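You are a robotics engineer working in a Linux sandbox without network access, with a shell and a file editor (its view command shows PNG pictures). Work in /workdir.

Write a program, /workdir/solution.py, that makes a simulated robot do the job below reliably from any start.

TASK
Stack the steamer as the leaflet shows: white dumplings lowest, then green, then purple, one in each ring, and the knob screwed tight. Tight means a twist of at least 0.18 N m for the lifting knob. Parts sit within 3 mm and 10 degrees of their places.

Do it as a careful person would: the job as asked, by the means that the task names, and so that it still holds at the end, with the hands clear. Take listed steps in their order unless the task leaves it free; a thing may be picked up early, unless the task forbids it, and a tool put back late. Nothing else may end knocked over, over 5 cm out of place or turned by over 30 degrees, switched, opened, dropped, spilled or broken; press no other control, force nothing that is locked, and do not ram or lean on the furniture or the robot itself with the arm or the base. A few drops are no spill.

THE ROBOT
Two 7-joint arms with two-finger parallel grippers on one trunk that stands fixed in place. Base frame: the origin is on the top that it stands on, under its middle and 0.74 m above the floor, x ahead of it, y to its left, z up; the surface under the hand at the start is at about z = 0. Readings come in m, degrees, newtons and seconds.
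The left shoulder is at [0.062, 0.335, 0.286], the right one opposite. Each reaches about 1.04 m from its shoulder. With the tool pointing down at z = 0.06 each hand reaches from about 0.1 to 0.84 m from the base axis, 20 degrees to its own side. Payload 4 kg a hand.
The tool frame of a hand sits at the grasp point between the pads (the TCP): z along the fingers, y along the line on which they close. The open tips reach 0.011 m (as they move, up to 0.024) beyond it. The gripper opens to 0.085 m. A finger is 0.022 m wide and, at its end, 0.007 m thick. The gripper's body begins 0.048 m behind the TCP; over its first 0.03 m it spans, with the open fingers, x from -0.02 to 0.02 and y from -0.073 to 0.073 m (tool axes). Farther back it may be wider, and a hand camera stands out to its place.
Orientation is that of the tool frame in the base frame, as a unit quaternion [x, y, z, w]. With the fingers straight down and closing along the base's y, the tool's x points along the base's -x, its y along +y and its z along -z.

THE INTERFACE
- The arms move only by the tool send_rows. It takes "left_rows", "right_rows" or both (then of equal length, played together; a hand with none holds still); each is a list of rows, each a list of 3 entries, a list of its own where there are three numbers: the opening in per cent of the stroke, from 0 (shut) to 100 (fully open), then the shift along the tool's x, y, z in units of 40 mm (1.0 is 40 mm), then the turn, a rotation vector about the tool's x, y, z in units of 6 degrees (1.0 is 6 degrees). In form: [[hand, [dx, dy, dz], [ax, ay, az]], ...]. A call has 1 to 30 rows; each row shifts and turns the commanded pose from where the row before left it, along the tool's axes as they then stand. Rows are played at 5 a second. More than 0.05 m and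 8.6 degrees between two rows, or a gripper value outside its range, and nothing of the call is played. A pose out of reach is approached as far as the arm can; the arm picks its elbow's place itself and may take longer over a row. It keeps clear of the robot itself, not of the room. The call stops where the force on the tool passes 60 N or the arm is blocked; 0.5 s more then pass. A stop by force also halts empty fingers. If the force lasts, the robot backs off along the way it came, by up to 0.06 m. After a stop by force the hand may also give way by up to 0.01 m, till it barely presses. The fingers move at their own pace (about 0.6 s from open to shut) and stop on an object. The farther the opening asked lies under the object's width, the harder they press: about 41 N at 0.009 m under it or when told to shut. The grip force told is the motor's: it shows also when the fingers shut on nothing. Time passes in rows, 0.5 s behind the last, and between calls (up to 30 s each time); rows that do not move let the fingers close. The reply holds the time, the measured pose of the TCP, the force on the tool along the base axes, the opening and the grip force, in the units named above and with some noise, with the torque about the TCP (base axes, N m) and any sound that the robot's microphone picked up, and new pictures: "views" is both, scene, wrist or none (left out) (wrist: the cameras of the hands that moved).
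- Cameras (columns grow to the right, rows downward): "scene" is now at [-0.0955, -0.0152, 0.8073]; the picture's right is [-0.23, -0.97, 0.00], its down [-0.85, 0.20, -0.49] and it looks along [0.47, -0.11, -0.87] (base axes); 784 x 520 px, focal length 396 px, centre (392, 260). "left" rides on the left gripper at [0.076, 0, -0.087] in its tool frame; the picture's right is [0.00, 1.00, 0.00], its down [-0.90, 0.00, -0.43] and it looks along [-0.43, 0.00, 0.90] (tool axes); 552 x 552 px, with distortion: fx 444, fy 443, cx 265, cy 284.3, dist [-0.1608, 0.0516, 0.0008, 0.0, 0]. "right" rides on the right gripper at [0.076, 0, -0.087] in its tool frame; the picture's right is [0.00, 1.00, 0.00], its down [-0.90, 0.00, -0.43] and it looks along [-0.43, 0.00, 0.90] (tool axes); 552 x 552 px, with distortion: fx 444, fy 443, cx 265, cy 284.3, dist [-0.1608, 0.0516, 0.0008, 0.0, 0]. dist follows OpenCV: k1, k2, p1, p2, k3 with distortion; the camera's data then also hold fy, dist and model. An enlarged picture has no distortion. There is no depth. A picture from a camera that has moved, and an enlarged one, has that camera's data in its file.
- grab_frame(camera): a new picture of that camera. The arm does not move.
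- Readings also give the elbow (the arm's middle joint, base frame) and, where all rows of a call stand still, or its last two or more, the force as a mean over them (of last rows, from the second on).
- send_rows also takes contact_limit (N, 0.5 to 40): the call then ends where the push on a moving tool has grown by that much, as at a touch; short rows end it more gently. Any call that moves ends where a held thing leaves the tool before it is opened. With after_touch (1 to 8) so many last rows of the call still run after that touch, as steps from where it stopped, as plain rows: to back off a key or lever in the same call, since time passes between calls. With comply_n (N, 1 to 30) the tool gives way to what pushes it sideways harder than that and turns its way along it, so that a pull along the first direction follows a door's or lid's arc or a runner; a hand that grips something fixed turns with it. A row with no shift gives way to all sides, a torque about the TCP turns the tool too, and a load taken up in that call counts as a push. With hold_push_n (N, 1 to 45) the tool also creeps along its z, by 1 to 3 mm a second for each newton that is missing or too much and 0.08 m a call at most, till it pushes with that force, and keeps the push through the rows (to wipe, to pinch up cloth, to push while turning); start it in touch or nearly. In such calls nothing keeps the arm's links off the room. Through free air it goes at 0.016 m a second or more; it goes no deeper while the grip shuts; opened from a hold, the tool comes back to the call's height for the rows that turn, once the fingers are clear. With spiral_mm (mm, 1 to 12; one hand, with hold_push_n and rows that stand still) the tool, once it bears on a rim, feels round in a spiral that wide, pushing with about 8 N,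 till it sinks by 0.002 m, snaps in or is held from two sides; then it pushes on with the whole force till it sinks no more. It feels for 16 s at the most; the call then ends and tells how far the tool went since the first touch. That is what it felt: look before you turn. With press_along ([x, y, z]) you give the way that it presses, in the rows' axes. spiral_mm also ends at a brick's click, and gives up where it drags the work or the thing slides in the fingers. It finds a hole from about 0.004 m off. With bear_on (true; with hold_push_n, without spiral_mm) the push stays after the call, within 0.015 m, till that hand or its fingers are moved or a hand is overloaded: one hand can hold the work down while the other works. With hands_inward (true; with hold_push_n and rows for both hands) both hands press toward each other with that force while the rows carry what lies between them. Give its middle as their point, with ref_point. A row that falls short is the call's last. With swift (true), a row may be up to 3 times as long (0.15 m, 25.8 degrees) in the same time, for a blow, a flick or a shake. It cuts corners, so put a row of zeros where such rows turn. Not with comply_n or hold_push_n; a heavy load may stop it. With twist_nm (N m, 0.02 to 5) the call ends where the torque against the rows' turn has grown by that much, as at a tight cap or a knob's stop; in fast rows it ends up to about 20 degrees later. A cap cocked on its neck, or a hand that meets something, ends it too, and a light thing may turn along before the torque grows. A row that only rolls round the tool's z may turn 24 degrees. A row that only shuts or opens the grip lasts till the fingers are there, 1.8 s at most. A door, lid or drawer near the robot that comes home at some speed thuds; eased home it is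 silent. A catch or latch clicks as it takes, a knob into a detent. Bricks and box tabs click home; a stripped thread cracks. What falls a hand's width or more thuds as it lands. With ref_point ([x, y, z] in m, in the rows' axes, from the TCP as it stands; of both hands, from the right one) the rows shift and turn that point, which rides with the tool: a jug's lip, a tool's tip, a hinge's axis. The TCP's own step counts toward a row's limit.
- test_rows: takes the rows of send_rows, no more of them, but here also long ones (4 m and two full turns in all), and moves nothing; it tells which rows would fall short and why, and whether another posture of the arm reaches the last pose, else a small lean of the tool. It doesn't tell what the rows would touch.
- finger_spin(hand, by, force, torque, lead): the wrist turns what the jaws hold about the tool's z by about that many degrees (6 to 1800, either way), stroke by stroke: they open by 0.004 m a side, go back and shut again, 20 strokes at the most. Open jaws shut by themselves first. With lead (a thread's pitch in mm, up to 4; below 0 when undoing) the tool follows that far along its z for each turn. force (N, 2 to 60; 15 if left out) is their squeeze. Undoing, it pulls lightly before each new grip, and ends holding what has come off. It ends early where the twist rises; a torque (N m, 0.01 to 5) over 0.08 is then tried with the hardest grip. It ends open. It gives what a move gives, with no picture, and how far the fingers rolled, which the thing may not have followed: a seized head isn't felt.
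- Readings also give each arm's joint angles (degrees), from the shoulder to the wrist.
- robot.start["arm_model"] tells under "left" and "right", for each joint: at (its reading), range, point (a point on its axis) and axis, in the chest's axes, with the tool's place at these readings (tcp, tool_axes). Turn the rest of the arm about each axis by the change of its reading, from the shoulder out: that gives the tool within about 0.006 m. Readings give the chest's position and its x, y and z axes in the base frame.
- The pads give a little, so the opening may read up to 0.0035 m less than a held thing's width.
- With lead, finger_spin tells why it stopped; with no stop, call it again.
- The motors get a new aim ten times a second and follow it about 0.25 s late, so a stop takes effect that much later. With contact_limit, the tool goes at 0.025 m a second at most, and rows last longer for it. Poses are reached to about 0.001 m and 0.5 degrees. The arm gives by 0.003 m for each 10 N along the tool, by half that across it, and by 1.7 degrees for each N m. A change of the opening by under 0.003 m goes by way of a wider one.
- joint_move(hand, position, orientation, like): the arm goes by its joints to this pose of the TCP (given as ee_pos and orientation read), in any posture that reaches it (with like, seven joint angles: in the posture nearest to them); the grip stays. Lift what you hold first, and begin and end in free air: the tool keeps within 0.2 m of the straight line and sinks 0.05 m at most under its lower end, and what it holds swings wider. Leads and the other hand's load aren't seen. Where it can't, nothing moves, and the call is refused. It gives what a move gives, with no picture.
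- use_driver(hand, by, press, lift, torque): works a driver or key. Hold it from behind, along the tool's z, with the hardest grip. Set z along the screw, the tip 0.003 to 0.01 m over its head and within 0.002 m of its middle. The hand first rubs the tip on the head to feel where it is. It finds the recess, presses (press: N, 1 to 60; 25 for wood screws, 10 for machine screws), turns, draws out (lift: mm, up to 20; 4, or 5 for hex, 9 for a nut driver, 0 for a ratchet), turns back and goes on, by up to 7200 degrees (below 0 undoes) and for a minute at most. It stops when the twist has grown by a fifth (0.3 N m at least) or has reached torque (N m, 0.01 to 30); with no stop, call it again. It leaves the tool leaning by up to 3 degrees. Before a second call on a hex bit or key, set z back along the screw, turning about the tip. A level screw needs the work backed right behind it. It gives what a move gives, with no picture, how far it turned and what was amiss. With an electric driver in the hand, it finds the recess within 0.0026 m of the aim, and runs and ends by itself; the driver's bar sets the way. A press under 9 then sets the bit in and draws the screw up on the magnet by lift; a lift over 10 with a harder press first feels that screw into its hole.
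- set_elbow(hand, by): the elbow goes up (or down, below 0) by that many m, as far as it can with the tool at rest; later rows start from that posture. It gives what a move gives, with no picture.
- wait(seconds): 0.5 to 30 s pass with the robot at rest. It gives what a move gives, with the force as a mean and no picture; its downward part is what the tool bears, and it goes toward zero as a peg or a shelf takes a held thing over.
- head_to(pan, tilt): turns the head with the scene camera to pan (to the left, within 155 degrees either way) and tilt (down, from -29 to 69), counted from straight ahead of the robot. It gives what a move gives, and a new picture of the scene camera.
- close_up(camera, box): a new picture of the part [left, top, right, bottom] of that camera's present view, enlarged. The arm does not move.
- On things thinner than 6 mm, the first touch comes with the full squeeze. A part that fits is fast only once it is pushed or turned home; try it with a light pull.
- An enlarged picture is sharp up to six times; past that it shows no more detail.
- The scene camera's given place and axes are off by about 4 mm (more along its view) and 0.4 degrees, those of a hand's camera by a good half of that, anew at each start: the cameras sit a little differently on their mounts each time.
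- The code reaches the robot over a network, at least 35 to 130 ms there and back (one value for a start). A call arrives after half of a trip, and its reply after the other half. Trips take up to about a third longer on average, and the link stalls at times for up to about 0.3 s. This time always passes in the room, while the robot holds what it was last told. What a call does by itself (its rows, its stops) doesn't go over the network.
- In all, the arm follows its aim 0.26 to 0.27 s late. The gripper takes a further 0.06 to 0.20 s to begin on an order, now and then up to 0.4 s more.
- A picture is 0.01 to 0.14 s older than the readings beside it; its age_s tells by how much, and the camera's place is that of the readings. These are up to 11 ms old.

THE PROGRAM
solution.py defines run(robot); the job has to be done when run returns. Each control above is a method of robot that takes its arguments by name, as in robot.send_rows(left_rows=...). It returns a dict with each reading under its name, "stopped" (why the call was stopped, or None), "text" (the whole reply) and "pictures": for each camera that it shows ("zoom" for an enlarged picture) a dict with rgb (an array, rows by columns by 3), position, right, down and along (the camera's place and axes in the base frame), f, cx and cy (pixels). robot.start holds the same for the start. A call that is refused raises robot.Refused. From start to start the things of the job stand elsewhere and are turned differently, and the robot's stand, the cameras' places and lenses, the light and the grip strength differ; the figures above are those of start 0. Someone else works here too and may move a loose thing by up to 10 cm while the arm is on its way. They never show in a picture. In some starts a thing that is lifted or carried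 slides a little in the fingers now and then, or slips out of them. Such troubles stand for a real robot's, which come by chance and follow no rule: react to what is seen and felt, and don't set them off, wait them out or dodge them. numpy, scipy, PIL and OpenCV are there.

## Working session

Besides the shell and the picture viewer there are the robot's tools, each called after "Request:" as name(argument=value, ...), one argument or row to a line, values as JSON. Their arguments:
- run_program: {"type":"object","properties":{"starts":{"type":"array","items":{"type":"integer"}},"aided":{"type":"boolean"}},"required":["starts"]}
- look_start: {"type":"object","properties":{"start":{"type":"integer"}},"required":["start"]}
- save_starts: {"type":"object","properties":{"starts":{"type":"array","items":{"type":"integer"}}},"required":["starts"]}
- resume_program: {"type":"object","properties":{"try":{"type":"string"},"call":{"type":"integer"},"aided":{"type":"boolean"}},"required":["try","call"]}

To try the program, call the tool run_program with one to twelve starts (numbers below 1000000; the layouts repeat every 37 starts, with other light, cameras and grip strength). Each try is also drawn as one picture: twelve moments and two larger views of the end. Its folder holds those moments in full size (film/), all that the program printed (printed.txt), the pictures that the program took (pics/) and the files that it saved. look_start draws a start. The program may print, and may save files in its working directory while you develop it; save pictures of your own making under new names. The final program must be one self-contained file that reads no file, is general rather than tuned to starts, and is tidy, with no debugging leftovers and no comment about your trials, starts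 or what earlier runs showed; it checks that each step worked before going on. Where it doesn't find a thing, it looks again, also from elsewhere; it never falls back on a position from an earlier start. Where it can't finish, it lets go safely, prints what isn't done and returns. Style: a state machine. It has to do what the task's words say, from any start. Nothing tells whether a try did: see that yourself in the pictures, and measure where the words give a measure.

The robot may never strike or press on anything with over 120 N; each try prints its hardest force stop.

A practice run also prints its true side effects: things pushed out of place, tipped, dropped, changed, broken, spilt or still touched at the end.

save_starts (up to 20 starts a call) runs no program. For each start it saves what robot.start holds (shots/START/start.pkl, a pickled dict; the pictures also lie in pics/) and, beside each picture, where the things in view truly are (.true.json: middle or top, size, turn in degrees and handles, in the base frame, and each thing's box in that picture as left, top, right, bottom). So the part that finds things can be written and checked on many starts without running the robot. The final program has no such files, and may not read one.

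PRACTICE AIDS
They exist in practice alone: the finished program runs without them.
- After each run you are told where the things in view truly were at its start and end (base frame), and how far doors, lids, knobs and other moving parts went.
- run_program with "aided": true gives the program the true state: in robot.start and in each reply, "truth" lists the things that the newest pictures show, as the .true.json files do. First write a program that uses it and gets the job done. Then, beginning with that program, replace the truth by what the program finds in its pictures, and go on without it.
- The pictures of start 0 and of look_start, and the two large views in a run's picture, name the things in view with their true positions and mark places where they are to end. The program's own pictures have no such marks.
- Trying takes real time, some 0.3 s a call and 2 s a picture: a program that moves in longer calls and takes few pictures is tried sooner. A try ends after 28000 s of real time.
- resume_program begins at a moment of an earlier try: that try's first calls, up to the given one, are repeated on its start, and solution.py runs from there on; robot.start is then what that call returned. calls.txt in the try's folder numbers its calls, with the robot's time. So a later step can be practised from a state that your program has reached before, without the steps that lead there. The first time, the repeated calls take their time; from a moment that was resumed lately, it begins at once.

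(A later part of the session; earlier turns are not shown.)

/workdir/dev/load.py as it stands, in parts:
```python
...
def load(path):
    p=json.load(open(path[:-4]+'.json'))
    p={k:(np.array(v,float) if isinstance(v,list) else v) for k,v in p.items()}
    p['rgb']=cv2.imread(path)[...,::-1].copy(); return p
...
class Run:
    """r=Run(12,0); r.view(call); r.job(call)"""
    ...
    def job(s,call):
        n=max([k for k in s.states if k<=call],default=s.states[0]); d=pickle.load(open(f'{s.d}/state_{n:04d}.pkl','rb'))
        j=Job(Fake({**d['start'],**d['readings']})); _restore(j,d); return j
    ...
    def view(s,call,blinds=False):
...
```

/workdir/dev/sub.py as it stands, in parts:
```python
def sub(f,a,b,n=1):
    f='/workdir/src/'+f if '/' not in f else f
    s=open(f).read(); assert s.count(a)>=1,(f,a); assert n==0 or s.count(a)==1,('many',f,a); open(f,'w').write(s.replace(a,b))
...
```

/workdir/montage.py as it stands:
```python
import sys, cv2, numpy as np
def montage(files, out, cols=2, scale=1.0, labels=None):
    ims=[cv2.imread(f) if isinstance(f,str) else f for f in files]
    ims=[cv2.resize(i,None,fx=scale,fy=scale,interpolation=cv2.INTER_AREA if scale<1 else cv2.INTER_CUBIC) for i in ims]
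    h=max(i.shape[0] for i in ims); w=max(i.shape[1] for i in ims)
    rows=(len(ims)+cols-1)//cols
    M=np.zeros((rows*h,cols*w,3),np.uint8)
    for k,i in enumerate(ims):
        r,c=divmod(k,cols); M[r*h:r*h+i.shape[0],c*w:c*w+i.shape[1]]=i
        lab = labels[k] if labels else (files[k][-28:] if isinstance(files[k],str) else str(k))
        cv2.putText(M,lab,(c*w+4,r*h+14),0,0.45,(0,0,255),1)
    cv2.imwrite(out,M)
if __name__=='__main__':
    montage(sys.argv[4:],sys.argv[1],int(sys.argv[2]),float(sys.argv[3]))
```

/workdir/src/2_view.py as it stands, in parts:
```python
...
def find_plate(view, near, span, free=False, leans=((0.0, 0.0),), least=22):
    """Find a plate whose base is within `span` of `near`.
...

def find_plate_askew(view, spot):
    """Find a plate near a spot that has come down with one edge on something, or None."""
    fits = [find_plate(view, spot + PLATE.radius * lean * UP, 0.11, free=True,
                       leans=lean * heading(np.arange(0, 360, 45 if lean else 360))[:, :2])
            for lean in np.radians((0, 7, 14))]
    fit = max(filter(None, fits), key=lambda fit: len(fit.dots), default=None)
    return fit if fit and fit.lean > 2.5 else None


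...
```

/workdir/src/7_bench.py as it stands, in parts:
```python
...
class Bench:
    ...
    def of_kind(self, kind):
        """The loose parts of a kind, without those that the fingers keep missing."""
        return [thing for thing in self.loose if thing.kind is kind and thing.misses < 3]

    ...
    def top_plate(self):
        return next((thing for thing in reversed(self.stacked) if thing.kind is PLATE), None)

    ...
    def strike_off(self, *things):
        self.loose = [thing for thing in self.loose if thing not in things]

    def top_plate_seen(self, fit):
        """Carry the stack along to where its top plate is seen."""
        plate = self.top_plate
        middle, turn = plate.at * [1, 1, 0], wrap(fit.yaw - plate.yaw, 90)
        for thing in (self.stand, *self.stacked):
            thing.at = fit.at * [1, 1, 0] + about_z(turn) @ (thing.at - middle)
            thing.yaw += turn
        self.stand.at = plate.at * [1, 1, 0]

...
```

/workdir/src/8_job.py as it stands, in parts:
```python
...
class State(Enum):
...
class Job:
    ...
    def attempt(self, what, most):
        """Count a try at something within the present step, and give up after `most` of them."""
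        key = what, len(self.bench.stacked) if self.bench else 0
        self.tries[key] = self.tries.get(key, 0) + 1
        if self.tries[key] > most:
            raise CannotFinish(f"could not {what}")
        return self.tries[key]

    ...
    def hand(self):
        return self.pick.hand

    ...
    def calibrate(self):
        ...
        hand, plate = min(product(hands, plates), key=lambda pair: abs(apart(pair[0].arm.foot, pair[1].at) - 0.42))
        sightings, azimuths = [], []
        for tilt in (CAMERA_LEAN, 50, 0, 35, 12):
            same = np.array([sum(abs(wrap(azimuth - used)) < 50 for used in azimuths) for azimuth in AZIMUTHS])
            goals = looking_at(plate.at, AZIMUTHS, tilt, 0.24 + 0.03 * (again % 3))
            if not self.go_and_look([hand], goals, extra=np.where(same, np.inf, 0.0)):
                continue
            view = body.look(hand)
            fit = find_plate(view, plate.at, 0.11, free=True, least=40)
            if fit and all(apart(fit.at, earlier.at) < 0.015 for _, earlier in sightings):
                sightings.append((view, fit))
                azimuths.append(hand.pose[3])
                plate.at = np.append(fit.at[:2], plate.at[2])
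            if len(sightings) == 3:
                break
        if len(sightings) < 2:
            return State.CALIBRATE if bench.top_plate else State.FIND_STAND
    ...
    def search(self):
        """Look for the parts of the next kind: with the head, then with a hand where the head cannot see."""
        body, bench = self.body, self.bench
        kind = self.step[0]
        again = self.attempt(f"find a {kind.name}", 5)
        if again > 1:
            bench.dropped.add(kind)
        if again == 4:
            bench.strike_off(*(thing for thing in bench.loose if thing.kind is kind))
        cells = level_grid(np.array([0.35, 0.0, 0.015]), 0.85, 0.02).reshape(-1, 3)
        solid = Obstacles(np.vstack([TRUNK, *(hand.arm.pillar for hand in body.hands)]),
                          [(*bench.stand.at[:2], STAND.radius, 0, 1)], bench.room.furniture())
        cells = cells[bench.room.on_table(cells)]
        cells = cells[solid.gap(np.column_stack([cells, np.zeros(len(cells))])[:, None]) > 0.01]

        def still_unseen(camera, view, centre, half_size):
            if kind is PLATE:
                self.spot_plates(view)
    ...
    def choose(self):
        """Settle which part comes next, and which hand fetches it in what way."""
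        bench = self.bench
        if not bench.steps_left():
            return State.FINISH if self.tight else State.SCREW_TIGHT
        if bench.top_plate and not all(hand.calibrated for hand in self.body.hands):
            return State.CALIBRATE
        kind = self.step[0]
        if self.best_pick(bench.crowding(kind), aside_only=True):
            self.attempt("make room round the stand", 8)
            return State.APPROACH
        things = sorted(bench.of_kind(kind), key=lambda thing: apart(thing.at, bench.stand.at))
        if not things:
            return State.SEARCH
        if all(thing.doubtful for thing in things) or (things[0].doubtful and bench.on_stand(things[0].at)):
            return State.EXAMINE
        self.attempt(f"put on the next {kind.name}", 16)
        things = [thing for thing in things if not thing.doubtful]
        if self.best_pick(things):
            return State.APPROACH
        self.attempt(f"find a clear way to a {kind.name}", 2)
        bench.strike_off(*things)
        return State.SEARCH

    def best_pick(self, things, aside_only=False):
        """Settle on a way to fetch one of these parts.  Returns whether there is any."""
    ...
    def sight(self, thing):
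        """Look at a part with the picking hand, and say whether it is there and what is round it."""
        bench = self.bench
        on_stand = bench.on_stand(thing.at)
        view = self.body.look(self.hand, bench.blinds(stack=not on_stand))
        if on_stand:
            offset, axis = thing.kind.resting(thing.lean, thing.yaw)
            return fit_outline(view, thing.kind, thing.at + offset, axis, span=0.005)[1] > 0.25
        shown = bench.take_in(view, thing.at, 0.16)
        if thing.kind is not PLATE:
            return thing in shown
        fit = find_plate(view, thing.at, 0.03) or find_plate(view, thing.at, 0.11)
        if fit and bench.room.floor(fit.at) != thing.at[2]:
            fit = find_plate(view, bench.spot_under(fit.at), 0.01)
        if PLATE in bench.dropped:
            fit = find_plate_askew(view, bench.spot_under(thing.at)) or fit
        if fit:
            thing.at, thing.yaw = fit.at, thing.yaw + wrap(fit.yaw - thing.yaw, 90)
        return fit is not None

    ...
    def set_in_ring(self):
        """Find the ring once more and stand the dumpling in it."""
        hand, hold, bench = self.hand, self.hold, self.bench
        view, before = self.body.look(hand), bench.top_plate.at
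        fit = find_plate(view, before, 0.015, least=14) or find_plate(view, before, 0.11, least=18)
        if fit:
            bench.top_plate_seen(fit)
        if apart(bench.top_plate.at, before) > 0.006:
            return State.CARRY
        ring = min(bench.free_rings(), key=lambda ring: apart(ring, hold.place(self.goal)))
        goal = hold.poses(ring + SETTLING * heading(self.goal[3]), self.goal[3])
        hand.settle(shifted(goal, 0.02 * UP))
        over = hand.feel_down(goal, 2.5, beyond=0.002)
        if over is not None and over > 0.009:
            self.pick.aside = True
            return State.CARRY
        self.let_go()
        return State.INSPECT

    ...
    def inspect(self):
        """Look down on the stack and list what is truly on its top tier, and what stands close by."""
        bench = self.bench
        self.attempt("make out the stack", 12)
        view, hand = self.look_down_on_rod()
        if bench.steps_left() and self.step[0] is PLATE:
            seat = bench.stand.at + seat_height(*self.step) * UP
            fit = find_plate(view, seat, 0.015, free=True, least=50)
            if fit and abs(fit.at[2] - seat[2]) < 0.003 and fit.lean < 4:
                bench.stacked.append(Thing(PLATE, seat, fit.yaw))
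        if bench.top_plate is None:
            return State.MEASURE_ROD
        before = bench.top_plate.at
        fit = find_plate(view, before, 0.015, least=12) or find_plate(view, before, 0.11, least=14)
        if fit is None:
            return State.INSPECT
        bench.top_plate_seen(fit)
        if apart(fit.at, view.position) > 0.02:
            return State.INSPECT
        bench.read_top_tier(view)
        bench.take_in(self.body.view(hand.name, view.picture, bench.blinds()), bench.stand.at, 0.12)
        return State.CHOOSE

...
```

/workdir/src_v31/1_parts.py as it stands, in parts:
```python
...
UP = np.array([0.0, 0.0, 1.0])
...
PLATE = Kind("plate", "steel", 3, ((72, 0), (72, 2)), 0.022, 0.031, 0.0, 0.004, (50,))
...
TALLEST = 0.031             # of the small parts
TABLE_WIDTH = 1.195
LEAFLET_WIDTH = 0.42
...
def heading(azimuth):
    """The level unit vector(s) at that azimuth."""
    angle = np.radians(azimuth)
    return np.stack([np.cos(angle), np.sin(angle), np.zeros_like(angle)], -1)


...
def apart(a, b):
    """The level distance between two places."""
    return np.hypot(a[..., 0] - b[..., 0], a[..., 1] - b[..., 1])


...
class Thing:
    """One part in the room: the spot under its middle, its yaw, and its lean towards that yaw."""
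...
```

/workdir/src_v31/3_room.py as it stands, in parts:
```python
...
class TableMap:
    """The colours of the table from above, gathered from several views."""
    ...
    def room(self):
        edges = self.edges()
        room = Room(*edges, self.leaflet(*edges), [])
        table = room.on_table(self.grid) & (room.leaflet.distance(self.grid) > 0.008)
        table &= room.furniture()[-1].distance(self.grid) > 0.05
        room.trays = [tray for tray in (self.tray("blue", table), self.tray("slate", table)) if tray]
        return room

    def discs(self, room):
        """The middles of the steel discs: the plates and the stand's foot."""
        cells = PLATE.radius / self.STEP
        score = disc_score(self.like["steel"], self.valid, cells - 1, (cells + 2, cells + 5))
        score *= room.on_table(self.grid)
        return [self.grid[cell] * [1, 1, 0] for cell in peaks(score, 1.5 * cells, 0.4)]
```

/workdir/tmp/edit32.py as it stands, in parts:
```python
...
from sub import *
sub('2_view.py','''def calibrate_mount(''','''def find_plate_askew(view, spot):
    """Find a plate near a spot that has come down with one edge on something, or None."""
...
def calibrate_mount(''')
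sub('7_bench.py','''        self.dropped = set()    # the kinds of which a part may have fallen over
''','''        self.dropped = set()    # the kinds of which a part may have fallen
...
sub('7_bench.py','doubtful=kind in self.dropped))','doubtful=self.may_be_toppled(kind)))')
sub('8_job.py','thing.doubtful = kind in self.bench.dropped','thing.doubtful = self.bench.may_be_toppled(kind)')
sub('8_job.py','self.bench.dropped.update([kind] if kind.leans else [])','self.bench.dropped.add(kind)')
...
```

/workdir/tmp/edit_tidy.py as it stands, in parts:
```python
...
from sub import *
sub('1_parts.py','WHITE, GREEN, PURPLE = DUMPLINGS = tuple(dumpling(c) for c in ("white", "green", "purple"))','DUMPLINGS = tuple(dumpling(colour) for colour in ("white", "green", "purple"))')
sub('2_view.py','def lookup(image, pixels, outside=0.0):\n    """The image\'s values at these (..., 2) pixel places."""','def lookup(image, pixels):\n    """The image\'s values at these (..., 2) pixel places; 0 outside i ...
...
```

View /workdir/tmp/m1.png

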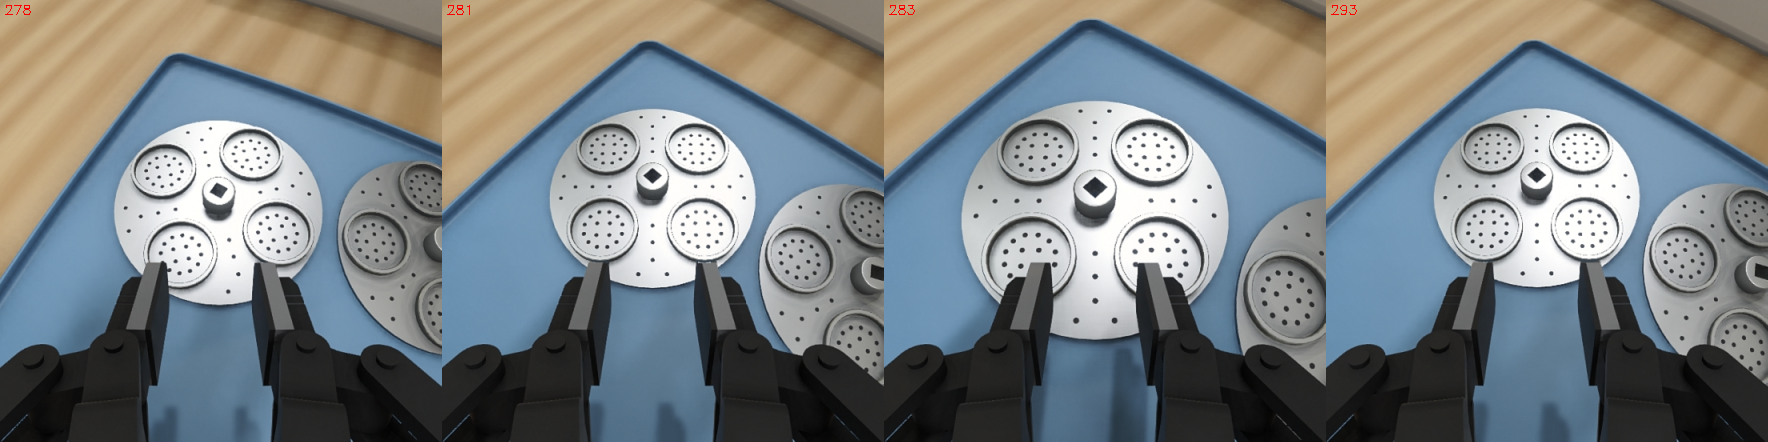

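```bash
cd /workdir && cat > tmp/p2.py <<'E'
exec(open('/workdir/dev/load.py').read())
r=Run(33,79); print(r.states[-8:])
j=r.job(559); b=j.bench
print([(t.kind.name,t.at,t.yaw,t.misses,t.doubtful) for t in b.loose])
print(j.tries, j.refused)
print(b.room.back,b.room.left,b.room.right)
print(j.best_pick(b.of_kind(PLATE)), j.pick)
b.strike_off(*[t for t in b.loose if t.kind is PLATE and t.misses])
print(j.best_pick(b.of_kind(PLATE)), j.pick and (j.pick.cost,j.pick.hand.name,j.pick.aside))
E
python tmp/p2.py
```

```text
[516, 529, 538, 541, 555, 559, 566, 573]
[('purple dumpling', array([ 0.3932, -0.0045,  0.004 ]), 0.0, 0, False), ('purple dumpling', array([ 0.4278, -0.1536,  0.004 ]), 0.0, 0, False), ('purple dumpling', array([ 0.2213, -0.1597,  0.004 ]), 0.0, 0, False), ('knob', array([0.1933, 0.0765, 0.    ]), 0.0, 0, False), ('purple dumpling', array([ 0.0891, -0.0002,  0.    ]), 0.0, 0, False), ('plate', array([0.3042, 0.4288, 0.004 ]), np.float64(-6.6679229617918025), 3, False)]
{} []
0.7450000000000011 0.7470000000000017 -0.4469999999999995
False None
False None
```

```bash
cd /workdir && cat > tmp/p2.py <<'E'
exec(open('/workdir/dev/load.py').read())
r=Run(33,79)
j=r.job(559); b=j.bench
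for c in (556,557,558,559):
    v=r.view(c,True); print(c, TableMap([v]).discs(b.room))
old=[t for t in b.loose if t.kind is PLATE][0]
p=Thing(PLATE,np.array([0.264,0.479,0.004])); b.loose.append(p)
print(j.best_pick([p]), j.pick and (j.pick.cost,j.pick.hand.name,j.pick.aside))
b.strike_off(old)
print(j.best_pick([p]), j.pick and (j.pick.cost,j.pick.hand.name,j.pick.aside))
E
python tmp/p2.py; cat dev/sub.py; cat tmp/x_drop.py
```

```text
556 [array([0.268, 0.48 , 0.   ]), array([ 0.418, -0.054,  0.   ])]
557 []
558 [array([0.262, 0.48 , 0.   ]), array([ 0.415, -0.051,  0.   ])]
559 [array([0.262, 0.477, 0.   ])]
False None
True (np.float64(3.2328367045548836), 'left', False)
def sub(f,a,b,n=1):
    f='/workdir/src/'+f if '/' not in f else f
    s=open(f).read(); assert s.count(a)>=1,(f,a); assert n==0 or s.count(a)==1,('many',f,a); open(f,'w').write(s.replace(a,b))
def between(f,a,b,new):
    f='/workdir/src/'+f if '/' not in f else f
    s=open(f).read(); i=s.index(a); j=s.index(b,i+1) if b else len(s); open(f,'w').write(s[:i]+new+s[j:])
_carry=Job.carry; _send=Hand.send; _ARM=[None]; _DONE=set(); _RNG=[None]
_P={'plate':0.55,'sleeve':0.4,'knob':0.7}
def _tcarry(self):
    if _RNG[0] is None: _RNG[0]=np.random.default_rng(int(self.body.robot.start['pictures']['scene']['rgb'].sum()))
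    key=len(self.bench.stacked)
    if key not in _DONE:
        _DONE.add(key)
        if _RNG[0].random()<_P.get(self.hold.kind.name,0.14): _ARM[0]=[_RNG[0].uniform(0.05,0.3),self.hold.kind]
    try: return _carry(self)
    finally: _ARM[0]=None
Job.carry=_tcarry
def _tsend(self,rows,**o):
    if _ARM[0]:
        for k,r in enumerate(rows):
            _ARM[0][0]-=0.04*np.linalg.norm(r[1])
            if _ARM[0][0]<0:
                kind=_ARM[0][1]; _ARM[0]=None
                rows=rows[:k]+[[100*kind.gap/STROKE,*x[1:]] for x in (rows[k:]+self.still_rows(2))[:2]]
                _send(self,rows); self.aim_at(*self.frame); print('DROP',_N[0],kind.name,self.pose)
                self.grip(0.0); raise Slipped
    return _send(self,rows,**o)
Hand.send=_tsend
```

```bash
cd /workdir && cp -r src src_v33 && cat > tmp/e1.py <<'E'
import sys; sys.path.insert(0,'/workdir/dev')
from sub import *
sub('2_view.py','''def find_plate_askew(view, spot):''','''def find_plate_again(view, before, span, least=22):
    """Find a level plate within `span` of where it was, or else where it has been moved to.

    Part of a moved plate can pass for one in the old place, so a far better fit that overlaps it wins.
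    """
    near, far = find_plate(view, before, span, least=least), find_plate(view, before, MOVED, least=least + 4)
    if near and far and apart(near.at, far.at) < 1.5 * PLATE.radius and len(far.dots) >= len(near.dots) + 10:
        return far
    return near or far


def find_plate_askew(view, spot):''')
sub('2_view.py','''lean * UP, 0.11, free=True,''','''lean * UP, MOVED, free=True,''')
sub('1_parts.py','''TABLE_WIDTH = 1.195''','''MOVED = 0.11                # how far from its place a part may turn up
TABLE_WIDTH = 1.195''')
sub('8_job.py','''find_plate(view, plate.at, 0.11, free=True, least=40)''','''find_plate(view, plate.at, MOVED, free=True, least=40)''')
sub('8_job.py','''find_plate(view, thing.at, 0.03) or find_plate(view, thing.at, 0.11)''','''find_plate_again(view, thing.at, 0.03)''')
sub('8_job.py','''find_plate(view, before, 0.015, least=14) or find_plate(view, before, 0.11, least=18)''','''find_plate_again(view, before, 0.015, least=14)''')
sub('8_job.py','''find_plate(view, before, 0.015, least=12) or find_plate(view, before, 0.11, least=14)''','''find_plate_again(view, before, 0.015, least=12)''')
sub('8_job.py','''            bench.strike_off(*(thing for thing in bench.loose if thing.kind is kind))
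''','''            bench.forget(kind)
''')
sub('8_job.py','''        things = [thing for thing in things if not thing.doubtful]
        if self.best_pick(things):
            return State.APPROACH
        self.attempt(f"find a clear way to a {kind.name}", 2)
        bench.strike_off(*things)
''','''        if self.best_pick([thing for thing in things if not thing.doubtful]):
            return State.APPROACH
        self.attempt(f"find a clear way to a {kind.name}", 2)
        bench.forget(kind)
''')
sub('7_bench.py','''    def top_plate_seen(self, fit):''','''    def forget(self, kind):
        self.strike_off(*(thing for thing in self.loose if thing.kind is kind))

    def top_plate_seen(self, fit):''')
E
python tmp/e1.py; grep -n "0\.11\b" src/*; grep -n "find_plate" src/8_job.py; cat dev/hooks.py | head -120
```

```text
src/1_parts.py:110:MOVED = 0.11                # how far from its place a part may turn up
src/2_view.py:116:        return band(red, -0.07, 0.14, 0.02) * band(blue, -0.22, 0.11, 0.02) * band(light, -0.6, far, 0.1)
src/2_view.py:127:    grey = band(red, -0.29, -0.04, 0.05) * band(blue, 0.11, 0.42, 0.06)
src/4_arm.py:84:    chain(np.array([-0.01, 0, 0.11]), np.array([-0.16, 0, 0.74]), [0.022] * 24)])
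src/8_job.py:7:RUN_DOWN_NM = 0.11          # the twist that ends the knob's free run
224:            plate = find_plate(view, middle, 0.02)
252:            fit = find_plate(view, plate.at, MOVED, free=True, least=40)
268:            fit = find_plate(body.view(hand.name, view.picture), thing.at, 0.025)
291:                     if apart(disc, stand.at) < 0.13 and not find_plate(view, disc, 0.02)]
499:        fit = find_plate_again(view, thing.at, 0.03)
501:            fit = find_plate(view, bench.spot_under(fit.at), 0.01)
503:            fit = find_plate_askew(view, bench.spot_under(thing.at)) or fit
609:        fit = find_plate_again(view, before, 0.015, least=14)
629:        fit = find_plate(view, hold.place(pose), 0.012, free=True, leans=leans, least=16)
746:            fit = find_plate(view, seat, 0.015, free=True, least=50)
752:        fit = find_plate_again(view, before, 0.015, least=12)


# ======== development only
import time as _time, traceback as _tb, pickle as _pk, io as _io, base64 as _b64, zlib as _zl
np.set_printoptions(precision=4,suppress=True,linewidth=200)
_N=[0]; _JOB=[None]; _PICS=[]
def _truth(body,at,n=1):
    T=getattr(body,'truth',None) or []
    T=sorted(T,key=lambda t:np.hypot(t['centre'][0]-at[0],t['centre'][1]-at[1])+abs(t['centre'][2]-at[2])*0.3)
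    return [(t['name'][:8],t['centre'],t['yaw'],t['tilt']) for t in T[:n]]
_call=Body.call
def _dcall(self,control,**a):
    _N[0]+=1
    try: r=_call(self,control,**a)
    except Exception as e:
        print('   !',_N[0],control,'raised',repr(e)[:200]); raise
    if r.get('truth'): self.truth=r['truth']
    if r.get('pictures'): _PICS.append((_N[0],next(iter(r['pictures'])),r.get('truth'),self.spheres()))
    h=a.get('hand') or ('left' if 'left_rows' in a else 'right')
    if control in('send_rows','joint_move') and _JOB[0] and _JOB[0].bench:
        hd=self.hands[HANDS.index(h)]; gp=[float(Obstacles(boxes=[b]).gap(hd.spheres()[None])[0]) for b in _JOB[0].bench.room.furniture()]
        if min(gp[:5])<0.012 or min(gp)<0.002: print('   gap',_N[0],h,np.round(gp,3))
    if 'leant' in r['text']: print('   LEANT',_N[0],[(k,v) for k,v in r.items() if 'leant' in k])
    if control=='test_rows' and 'fall short' in r['text']: print('   T',_N[0],r['text'][:260].replace('\n',' '))
    elif control in('finger_spin',) or r.get('stopped') or 'out of reach' in r['text'] or r.get('sound') or r.get('sounds') or (control=='send_rows' and ('contact_limit' in a or 'twist_nm' in a or 'hold_push_n' in a)):
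        print('   c',_N[0],control,h,r.get(h+'_ee_pos'),'F',r.get(h+'_ft_force'),'M',r.get(h+'_moment'),'op',r.get(h+'_opening'),r.get(h+'_finger_force'),(r.get('stopped') or '').replace('the force on the tool changed by as much as was asked','TOUCH')[:70].split(';')[0],{k:v for k,v in r.items() if not k.startswith(('left','right','chest','head','clock','text','pictures','stopped','truth','stops so','hardest press'))}, 'OUT' if 'out of reach' in r['text'] else '')
    return r
Body.call=_dcall
def _wrap_state(name):
    f=getattr(Job,name)
    def g(self):
        _JOB[0]=self
        t=_time.process_time(); n=_N[0]
        try:
            _pk.dump(_dump(self),open(f'state_{n:04d}.pkl','wb')) if name in('choose','screw_tight','set_knob','recover','carry','inspect','search','examine') else None
        except Exception as e: print('dump failed',repr(e))
        print(f"[{self.body.readings.get('clock',0):6.1f}] #{n} {name}")
        try: r=f(self)
        except Exception as e:
            print('    RAISED',repr(e)[:200] if isinstance(e,(Slipped,Hindered,CannotFinish,self.body.robot.Refused)) else _tb.format_exc()); raise
        dt=_time.process_time()-t
        if name=='choose' and r is State.APPROACH:
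            p=self.pick; print('    pick',p.hand.name,p.thing.kind.name,p.thing.at,'grip',p.route.legs[-1][-1,3:],'cost %.1f'%p.cost,'rest' if p.from_rest else '','ASIDE' if p.aside else '','SWING %d'%p.swing if p.thing.lean else '','cpu %.1f'%dt)
        elif dt>2: print('    cpu %.1f'%dt)
        if name in('find_stand','take_stock','search') and self.bench.stand is not None:
            print('    stand',self.bench.stand.at,round(self.bench.stand.yaw,1),{k.name[:6]:len(self.bench.of_kind(k)) for k in (PLATE,*SMALL)})
        if name=='take_stock':
            r_=self.bench.room; print('    mount',self.body.mounts['scene'],'room',round(r_.back,3),round(r_.left,3),round(r_.right,3),r_.leaflet.centre,len(r_.trays))
        if name=='calibrate': print('    mounts',self.body.mounts['left'],self.body.mounts['right'])
        if name=='measure_rod': print('    stand',self.bench.stand.at,round(self.bench.stand.yaw,1),_truth(self.body,self.bench.stand.at+0.09*UP))
        if name=='inspect' and self.bench.top_plate:
            b=self.bench; print('    stacked',len(b.stacked),'stand',b.stand.at,round(b.stand.yaw,1),'offs',[round(1000*float(apart(b.rings(),t.at).min()),1) for t in b.top_dumplings()],'loose on it',[(t.kind.name,round(1000*float(apart(b.rings(),t.at).min()),1)) for t in b.loose if apart(t.at,b.stand.at)<0.072])
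        return r
    setattr(Job,name,g)
for _s in State: _wrap_state(_s.name.lower())
_sight=Job.sight
def _dsight(self,thing):
    a=thing.at; r=_sight(self,thing); print('    sight',_N[0],r,thing.at,'d',(thing.at-a)[:2]*1000,*_truth(self.body,thing.at+0.015*UP)); return r
Job.sight=_dsight
_shp=Job.see_held_plate
def _dshp(self):
    a=self.hold; r=_shp(self); b=self.hold; print('    held',_N[0],r,(b.base-a.base)*1000,'tilt %.1f turn %.1f'%(b.tilt-a.tilt,b.turn-a.turn)); return r
Job.see_held_plate=_dshp
_fd=Hand.feel_down
def _dfd(self,pose,force,beyond=0.003):
    r=_fd(self,pose,force,beyond); print('    felt',None if r is None else round(r*1000,1),'off',(self.pose-pose)[:2]*1000); return r
Hand.feel_down=_dfd
_kh=Job.knob_height
def _dkh(self,hand):
    r=_kh(self,hand); print('    knob height',_N[0],r); return r
Job.knob_height=_dkh
_hir=how_it_rests
def how_it_rests(views,thing):
    r=_hir(views,thing); print('    rests',_N[0],len(views),thing.kind.name,r,*_truth(_JOB[0].body,r[0]+0.015*UP)); return r
_KINDS={k.name:k for k in (STAND,PLATE,*SMALL)}
def _plain(v):
    if isinstance(v,Kind): return ('K',v.name)
    if isinstance(v,(Thing,Box,Room,Hold,Route)): return ('O',type(v).__name__,{k:_plain(x) for k,x in vars(v).items()})
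    if isinstance(v,list): return [_plain(x) for x in v]
    if isinstance(v,set): return ('S',[_plain(x) for x in v])
    return v
def _obj(v):
    if isinstance(v,tuple) and len(v)>1 and isinstance(v[0],str) and v[0]=='K': return _KINDS[v[1]]
    if isinstance(v,tuple) and len(v)>1 and isinstance(v[0],str) and v[0]=='O': return globals()[v[1]](**{k:_obj(x) for k,x in v[2].items()})
    if isinstance(v,list): return [_obj(x) for x in v]
    if isinstance(v,tuple) and len(v)>1 and isinstance(v[0],str) and v[0]=='S': return {_obj(x) for x in v[1]}
    return v
def _dump(j):
    b=j.bench; p=j.pick
    return dict(bench={k:_plain(v) for k,v in vars(b).items()},mounts=j.body.mounts,tints=j.body.tints,hold=_plain(j.hold),goal=j.goal,hint=j.hint,tight=j.tight,refused=j.refused,
        pick=p and (p.cost,p.hand.name,_plain(p.thing),_plain(p.route),p.from_rest,p.aside,p.swing),
        hands=[{k:v for k,v in vars(h).items() if k not in('body','arm')} for h in j.body.hands],
        start={k:v for k,v in j.body.robot.start.items() if k in('arm_model','chest position','chest axes')},
        readings={k:v for k,v in j.body.readings.items() if k!='pictures'})
def _restore(j,d):
    j.bench=Bench(None); vars(j.bench).update({k:_obj(v) for k,v in d['bench'].items()})
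    j.body.mounts,j.body.tints,j.hold,j.goal,j.hint,j.refused=d['mounts'],d['tints'],_obj(d['hold']),d['goal'],d['hint'],d['refused']
    for h,v in zip(j.body.hands,d['hands']): vars(h).update(v)
    p=d['pick']
    if p: j.pick=Pick(p[0],j.body.hands[HANDS.index(p[1])],_obj(p[2]),_obj(p[3]),p[4],p[5],(*p,0)[6])
    j.measured={j.bench.stand}; j.tight=d.get('tight',False)
_RESUME=None
def run(robot):
    try:
        if _RESUME:
            d=_pk.loads(_zl.decompress(_b64.b64decode(_RESUME[1])))
            for k,v in d['start'].items(): robot.start.setdefault(k,v)
            for k,v in d['readings'].items(): robot.start.setdefault(k,v)
            _N[0]=_RESUME[2]
            j=_JOB[0]=Job(robot); _restore(j,d); j.state=State[_RESUME[0].upper()]; j.run()
        else: Job(robot).run()
    except Exception: print(_tb.format_exc())
    _pk.dump(_PICS,open('pics.pkl','wb'))
    j=_JOB[0]; print(' '*2600); print('END stacked',len(j.bench.stacked),'clock',j.body.readings.get('clock'))
```

```bash
cd /workdir && nproc && ls runs | tail -40 | tr '\n' ' ' && cat > tmp/p3.py <<'E'
exec(open('/workdir/dev/load.py').read())
import re
from multiprocessing import Pool
def one(a):
    n,s=a; r=Run(n,s); out=[]; rng=np.random.default_rng(s)
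    L=open(r.d+'/printed.txt').read().split('\n')
    marks=[(int(m.group(1)),m.group(2)) for l in L for m in [re.match(r'\[.*\] #(\d+) (\w+)',l)] if m]
    for (c0,name),(c1,_) in zip(marks,marks[1:]):
        if name not in('inspect','set_in_ring'): continue
        cs=[c for c in r.calls if c0<c<=c1]
        if not cs: continue
        c=cs[-1]; v=r.view(c); j=r.job(c1 if name=='inspect' else c0)
        if j.bench.top_plate is None: continue
        at=j.bench.top_plate.at; least=12 if name=='inspect' else 14
        t=time.process_time(); f=find_plate_again(v,at,0.015,least); t=time.process_time()-t
        e=f and apart(f.at,at)
        res=[]
        for k in range(2):
            b=at+rng.uniform(0.03,0.1)*heading(rng.uniform(0,360))
            g=find_plate_again(v,b,0.015,least); o=find_plate(v,b,0.015,least=least) or find_plate(v,b,0.11,least=least+2)
            res.append([None if x is None else float(apart(x.at,at)) for x in (g,o)])
        out.append((n,s,c,name,e,f and len(f.dots),t,res))
    return out
jobs=[(31,int(d.split('start')[1])) for d in sorted(glob.glob('runs/031_*')) if os.path.isdir(d)][:8]
with Pool(4) as p: R=sum(p.map(one,jobs),[])
print(len(R),'cpu',np.mean([x[6] for x in R]))
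print('bad',[x[:6] for x in R if x[4] is None or x[4]>0.003])
for k,nm in enumerate(('new','old')):
    for st in('inspect','set_in_ring'):
        e=[y[k] for x in R if x[3]==st for y in x[7]]
        print(nm,st,len(e),'none',sum(v is None for v in e),'false',sum(v is not None and v>0.003 for v in e))
E
time python tmp/p3.py
```

```text
2
028_start9 029_start10 029_start15 029_start18 029_start2 030_start14 030_start18 030_start2 030_start37 030_start40 030_start42 030_start43 030_start44 030_start45 030_start50 031_start38 031_start39 031_start41 031_start46 031_start47 031_start48 031_start49 031_start52 031_start53 031_start54 031_start55 031_start56 032_start46 033_start20 033_start21 033_start22 033_start23 033_start24 033_start25 033_start26 033_start74 033_start77 033_start79 033_start80 033_start82 280 cpu 0.11922481530357147
bad []
new inspect 366 none 0 false 0
new set_in_ring 194 none 0 false 1
old inspect 366 none 0 false 116
old set_in_ring 194 none 0 false 21
real	1m16.933s
user	2m18.655s
sys	0m10.860s
```

```bash
cd /workdir && cat > tmp/e2.py <<'E'
import sys; sys.path.insert(0,'/workdir/dev')
from sub import *
sub('8_job.py','''            fit = find_plate(view, seat, 0.015, free=True, least=50)
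            if fit and abs(fit.at[2] - seat[2]) < 0.003 and fit.lean < 4:
                bench.stacked.append(Thing(PLATE, seat, fit.yaw))
''','''            for span in (0.015, MOVED):
                fit = find_plate(view, seat, span, free=True, least=50)
                if fit and abs(fit.at[2] - seat[2]) < 0.003 and fit.lean < 4:
                    bench.stacked.append(Thing(PLATE, seat, bench.stand.yaw if span == MOVED else fit.yaw))
                    break
''')
E
python tmp/e2.py; python build.py dev tmp/x_drop.py; ls runs | sed 's/.*start//' | sort -n | uniq | tr '\n' ' '
```

```text
2728 lines
0 1 2 3 4 5 6 7 8 9 10 11 12 13 14 15 16 17 18 19 20 21 22 23 24 25 26 37 38 39 40 41 42 43 44 45 46 47 48 49 50 52 53 54 55 56 74 77 79 80 82 
```

Request:
run_program(
  starts=[57,59,61,63,75,78,81,83,85,87,90,116],
  aided=true,
)

```text
start 57: the program ran to its end; ended at 1481 s after 852 calls; force stops 0; side effects: none; picture: runs/034_start57/film.png
truly, at the start (base frame, m): steamer stand middle [0.36, 0.148, 0.093], turned -91.0 degrees; steaming plate middle [0.466, 0.512, 0.013], turned -70.0 degrees; white dumpling middle [0.165, -0.175, 0.015], turned -74.0 degrees; white dumpling middle [0.249, -0.281, 0.015], turned 16.0 degrees; white dumpling middle [0.588, -0.147, 0.015], turned 62.0 degrees; white dumpling middle [0.192, 0.019, 0.015], turned 60.0 degrees; spacer sleeve middle [0.269, 0.411, 0.02], turned 45.0 degrees; steaming plate middle [0.466, 0.346, 0.013], turned -35.0 degrees; green dumpling middle [0.481, 0.084, 0.015], turned -169.0 degrees; green dumpling middle [0.38, -0.291, 0.015], turned -59.0 degrees; green dumpling middle [0.262, -0.127, 0.019], turned 6.0 degrees; green dumpling middle [0.33, -0.09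, 0.019], turned -40.0 degrees; spacer sleeve middle [0.169, 0.4, 0.016], turned -175.0 degrees; steaming plate middle [0.3, 0.512, 0.013], turned -90.0 degrees; purple dumpling middle [0.448, -0.04, 0.019], turned 21.0 degrees; purple dumpling middle [0.183, 0.141, 0.015], turned 120.0 degrees
truly, at the end (base frame, m): steamer stand middle [0.36, 0.148, 0.093], turned -91.0 degrees; steaming plate middle [0.36, 0.149, 0.132], turned -91.0 degrees; white dumpling middle [0.313, 0.149, 0.046], turned 75.0 degrees; white dumpling middle [0.36, 0.195, 0.046], turned 28.0 degrees; white dumpling middle [0.407, 0.147, 0.046], turned 88.0 degrees; white dumpling middle [0.359, 0.102, 0.046], turned -47.0 degrees; spacer sleeve middle [0.359, 0.148, 0.061], turned 104.0 degrees; steaming plate middle [0.36, 0.148, 0.037], turned -91.0 degrees; green dumpling middle [0.405, 0.147, 0.094], turned -126.0 degrees; green dumpling middle [0.361, 0.194, 0.094], turned 6.0 degrees; green dumpling middle [0.314, 0.149, 0.094], turned 170.0 degrees; green dumpling middle [0.359, 0.102, 0.094], turned -136.0 degrees; spacer sleeve middle [0.36, 0.148, 0.108], turned 79.0 degrees; steaming plate middle [0.36, 0.148, 0.084], turned 179.0 degrees; purple dumpling middle [0.359, 0.104, 0.142], turned 36.0 degrees; purple dumpling middle [0.359, 0.196, 0.142], turned 79.0 degrees
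                                                                                                                                                                                                                                                                                                                                                                                                                                                                                                                                                                                                                                                                                                                                                                                                                                                                                                                                                                                                                                                                                                                                                                                                                                                                                                                                                                                                                                                                                                                                                                                                                                                                                                                                                                                                                                                                                                                                                                                                                                                                                                                                                                                                                                                                                                                                                                                                                                                                                                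                                                                       
END stacked 17 clock 1481.2

start 59: the program ran to its end; ended at 989 s after 582 calls; force stops 0; side effects: none; picture: runs/034_start59/film.png
truly, at the start (base frame, m): steamer stand middle [0.358, -0.017, 0.093], turned -87.0 degrees; steaming plate middle [0.466, 0.362, 0.013], turned -70.0 degrees; white dumpling middle [0.384, -0.152, 0.019], turned -82.0 degrees; white dumpling middle [0.582, -0.299, 0.015], turned -96.0 degrees; white dumpling middle [0.413, -0.422, 0.015], turned -93.0 degrees; white dumpling middle [0.505, -0.295, 0.019], turned 124.0 degrees; spacer sleeve middle [0.198, -0.033, 0.016], turned -11.0 degrees; steaming plate middle [0.466, 0.196, 0.013], turned -35.0 degrees; green dumpling middle [0.304, -0.314, 0.019], turned -127.0 degrees; green dumpling middle [0.169, -0.302, 0.015], turned 58.0 degrees; green dumpling middle [0.411, -0.325, 0.019], turned -156.0 degrees; green dumpling middle [0.486, 0.056, 0.015], turned 108.0 degrees; spacer sleeve middle [0.519, -0.008, 0.016], turned 151.0 degrees; steaming plate middle [0.3, 0.362, 0.013], turned -90.0 degrees; purple dumpling middle [0.263, -0.246, 0.019], turned -91.0 degrees; purple dumpling middle [0.527, -0.416, 0.015], turned -48.0 degrees
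truly, at the end (base frame, m): steamer stand middle [0.358, -0.017, 0.093], turned -87.0 degrees; steaming plate middle [0.358, -0.017, 0.037], turned -87.0 degrees; white dumpling middle [0.31, -0.019, 0.046], turned -169.0 degrees; white dumpling middle [0.36, -0.061, 0.046], turned 37.0 degrees; spacer sleeve middle [0.334, -0.104, 0.016], turned 35.0 degrees; steaming plate middle [0.421, 0.109, 0.023], turned -57.0 degrees; green dumpling middle [0.402, -0.015, 0.094], turned -107.0 degrees; green dumpling middle [0.355, 0.03, 0.094], turned 121.0 degrees; green dumpling middle [0.362, -0.064, 0.094], turned 72.0 degrees; green dumpling middle [0.312, -0.019, 0.094], turned 96.0 degrees; steaming plate middle [0.358, -0.017, 0.085], turned -177.0 degrees; purple dumpling middle [0.263, -0.246, 0.019], turned -91.0 degrees; purple dumpling middle [0.527, -0.416, 0.015], turned -48.0 degrees; purple dumpling middle [0.485, -0.168, 0.019], turned -72.0 degrees; purple dumpling middle [0.344, -0.398, 0.015], turned -107.0 degrees; spacer sleeve middle [0.358, -0.017, 0.109], turned -157.0 degrees
                                                                                                                                                                                                                                                                                                                                                                                                                                                                                                                                                                                                                                                                                                                                                                                                                                                                                                                                                                                                                                                                                                                                                                                                                                                                                                                                 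                                                                                                                                                                                                                                                                                                                                                                                                                                                                                                                                                                                                                                                                                                                                                                                                                                                                                                                                                                                                                                                                                                                                                                                                                                       
END stacked 12 clock 989.3

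start 61: the program ran to its end; ended at 1385 s after 821 calls; force stops 0; side effects: none; picture: runs/034_start61/film.png
truly, at the start (base frame, m): steamer stand middle [0.348, -0.101, 0.093], turned -90.0 degrees; steaming plate middle [0.466, 0.262, 0.013], turned -70.0 degrees; white dumpling middle [0.2, -0.149, 0.015], turned -60.0 degrees; white dumpling middle [0.277, -0.374, 0.019], turned -106.0 degrees; white dumpling middle [0.198, -0.228, 0.015], turned -19.0 degrees; spacer sleeve middle [0.449, -0.039, 0.016], turned -94.0 degrees; steaming plate middle [0.466, 0.096, 0.013], turned -35.0 degrees; green dumpling middle [0.383, -0.353, 0.019], turned -167.0 degrees; green dumpling middle [0.314, -0.561, 0.015], turned -62.0 degrees; green dumpling middle [0.509, -0.09, 0.015], turned -150.0 degrees; green dumpling middle [0.215, -0.046, 0.015], turned -116.0 degrees; spacer sleeve middle [0.14, 0.074, 0.016], turned 19.0 degrees; steaming plate middle [0.3, 0.262, 0.013], turned -90.0 degrees; purple dumpling middle [0.437, -0.531, 0.015], turned 121.0 degrees; purple dumpling middle [0.322, -0.283, 0.019], turned 16.0 degrees; purple dumpling middle [0.623, -0.373, 0.015], turned -107.0 degrees
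truly, at the end (base frame, m): steamer stand middle [0.348, -0.101, 0.093], turned -90.0 degrees; steaming plate middle [0.348, -0.101, 0.132], turned 0.0 degrees; white dumpling middle [0.303, -0.101, 0.046], turned 55.0 degrees; white dumpling middle [0.349, -0.149, 0.046], turned -114.0 degrees; steaming plate middle [0.349, -0.101, 0.037], turned -90.0 degrees; green dumpling middle [0.303, -0.1, 0.094], turned 52.0 degrees; green dumpling middle [0.349, -0.148, 0.094], turned -123.0 degrees; steaming plate middle [0.348, -0.101, 0.084], turned 180.0 degrees; purple dumpling middle [0.302, -0.1, 0.142], turned 178.0 degrees; purple dumpling middle [0.395, -0.101, 0.142], turned -15.0 degrees; purple dumpling middle [0.349, -0.055, 0.142], turned 88.0 degrees; purple dumpling middle [0.347, -0.148, 0.142], turned 162.0 degrees; lifting knob middle [0.272, 0.121, 0.016], turned -34.0 degrees; rice cooker heat dial middle [0.411, 0.67, 0.222], turned to 210.0 degrees (shut 210.0, open 0.0); rice cooker lid middle [0.541, 0.67, 0.385], turned -90.0 degrees
truly, parts that move: rice cooker heat dial turns from 210 (shut) to 0 (open) degrees: 210 at the start, 210 to 210 on the way, 210 at the end
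                                                                                                                                                                                                                                                                                                                                                                                                                                                                                                                                                                                                                                                                                                                                                                                                                                                                                                                                                                                                                                                                                                                                                                                                                                                                                                                                                                                                                                                                                                                                                                                                                                                                                                                                                                                                                                                                                                                                                                                                                                                                                                                                                                                                                                                                                                                                                                                                                                                                                                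                                                                       
END stacked 17 clock 1385.1

start 63: the program ran to its end; ended at 1386 s after 857 calls; force stops 0; side effects: none; picture: runs/034_start63/film.png
truly, at the start (base frame, m): steamer stand middle [0.392, -0.026, 0.093], turned 172.0 degrees; steaming plate middle [0.466, 0.362, 0.013], turned -70.0 degrees; white dumpling middle [0.479, -0.222, 0.019], turned 87.0 degrees; white dumpling middle [0.373, -0.162, 0.019], turned -173.0 degrees; white dumpling middle [0.316, -0.229, 0.019], turned 91.0 degrees; white dumpling middle [0.14, -0.288, 0.015], turned -166.0 degrees; spacer sleeve middle [0.528, 0.063, 0.016], turned 68.0 degrees; steaming plate middle [0.466, 0.196, 0.013], turned -35.0 degrees; green dumpling middle [0.274, -0.334, 0.019], turned -157.0 degrees; green dumpling middle [0.139, -0.176, 0.015], turned 69.0 degrees; green dumpling middle [0.493, -0.152, 0.019], turned -178.0 degrees; green dumpling middle [0.127, -0.011, 0.015], turned -24.0 degrees; spacer sleeve middle [0.248, 0.067, 0.016], turned 163.0 degrees; steaming plate middle [0.3, 0.362, 0.013], turned -90.0 degrees; purple dumpling middle [0.6, -0.321, 0.015], turned -170.0 degrees; purple dumpling middle [0.275, -0.1, 0.015], turned 91.0 degrees
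truly, at the end (base frame, m): steamer stand middle [0.392, -0.026, 0.093], turned 173.0 degrees; steaming plate middle [0.392, -0.026, 0.036], turned -97.0 degrees; white dumpling middle [0.438, -0.03, 0.046], turned 103.0 degrees; white dumpling middle [0.387, -0.071, 0.046], turned 154.0 degrees; white dumpling middle [0.347, -0.019, 0.046], turned -113.0 degrees; white dumpling middle [0.397, 0.02, 0.046], turned -113.0 degrees; steaming plate middle [0.392, -0.026, 0.084], turned -98.0 degrees; green dumpling middle [0.348, -0.02, 0.094], turned -164.0 degrees; spacer sleeve middle [0.392, -0.026, 0.108], turned 140.0 degrees; steaming plate middle [0.391, -0.026, 0.132], turned 171.0 degrees; purple dumpling middle [0.437, -0.031, 0.142], turned -135.0 degrees; purple dumpling middle [0.384, -0.071, 0.142], turned 81.0 degrees; purple dumpling middle [0.345, -0.019, 0.142], turned -173.0 degrees; purple dumpling middle [0.398, 0.018, 0.142], turned 41.0 degrees; spacer sleeve middle [0.391, -0.025, 0.156], turned -52.0 degrees; lifting knob middle [0.392, -0.026, 0.184], turned -19.0 degrees
                                                                                                                                                                                                                                                                                                                                                                                                                                                                                                                                                                                                                                                                                                                                                                                                                                                                                                                                                                                                                                                                                                                                                                                                                                                                                                                                 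                                                                                                                                                                                                                                                                                                                                                                                                                                                                                                                                                                                                                                                                                                                                                                                                                                                                                                                                                                                                                                                                                                                                                                                                                                      
END stacked 19 clock 1386.3

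start 75: the program ran to its end; ended at 1391 s after 845 calls; force stops 0; side effects: pressed on wally- with the arm or base; picture: runs/034_start75/film.png
truly, at the start (base frame, m): steamer stand middle [0.348, -0.222, 0.093], turned -91.0 degrees; steaming plate middle [0.466, 0.162, 0.013], turned -70.0 degrees; white dumpling middle [0.198, -0.277, 0.015], turned 93.0 degrees; white dumpling middle [0.623, -0.517, 0.015], turned -159.0 degrees; spacer sleeve middle [0.241, -0.202, 0.016], turned -180.0 degrees; steaming plate middle [0.466, -0.004, 0.013], turned -35.0 degrees; green dumpling middle [0.419, -0.444, 0.019], turned -44.0 degrees; green dumpling middle [0.285, -0.399, 0.019], turned 96.0 degrees; green dumpling middle [0.496, -0.445, 0.019], turned -79.0 degrees; spacer sleeve middle [0.17, -0.098, 0.016], turned -29.0 degrees; steaming plate middle [0.3, 0.162, 0.013], turned -90.0 degrees; purple dumpling middle [0.345, -0.655, 0.015], turned 130.0 degrees; purple dumpling middle [0.353, -0.426, 0.019], turned -164.0 degrees; purple dumpling middle [0.505, -0.581, 0.015], turned 154.0 degrees; purple dumpling middle [0.489, -0.172, 0.015], turned 139.0 degrees; spacer sleeve middle [0.138, -0.192, 0.016], turned 153.0 degrees
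truly, at the end (base frame, m): steamer stand middle [0.348, -0.222, 0.093], turned -91.0 degrees; steaming plate middle [0.348, -0.223, 0.036], turned 178.0 degrees; white dumpling middle [0.347, -0.268, 0.046], turned 24.0 degrees; white dumpling middle [0.303, -0.222, 0.046], turned -47.0 degrees; steaming plate middle [0.348, -0.222, 0.132], turned -92.0 degrees; green dumpling middle [0.302, -0.22, 0.094], turned 112.0 degrees; green dumpling middle [0.347, -0.269, 0.094], turned 76.0 degrees; spacer sleeve middle [0.348, -0.222, 0.156], turned -91.0 degrees; steaming plate middle [0.348, -0.222, 0.084], turned -92.0 degrees; purple dumpling middle [0.35, -0.177, 0.142], turned 23.0 degrees; purple dumpling middle [0.303, -0.22, 0.142], turned -25.0 degrees; purple dumpling middle [0.346, -0.267, 0.142], turned 170.0 degrees; purple dumpling middle [0.394, -0.223, 0.142], turned -163.0 degrees; lifting knob middle [0.348, -0.222, 0.184], turned -56.0 degrees; rice cooker heat dial middle [0.411, 0.57, 0.222], turned to 210.0 degrees (shut 210.0, open 0.0); rice cooker lid middle [0.541, 0.57, 0.385], turned -90.0 degrees
truly, parts that move: rice cooker heat dial turns from 210 (shut) to 0 (open) degrees: 210 at the start, 210 to 210 on the way, 210 at the end
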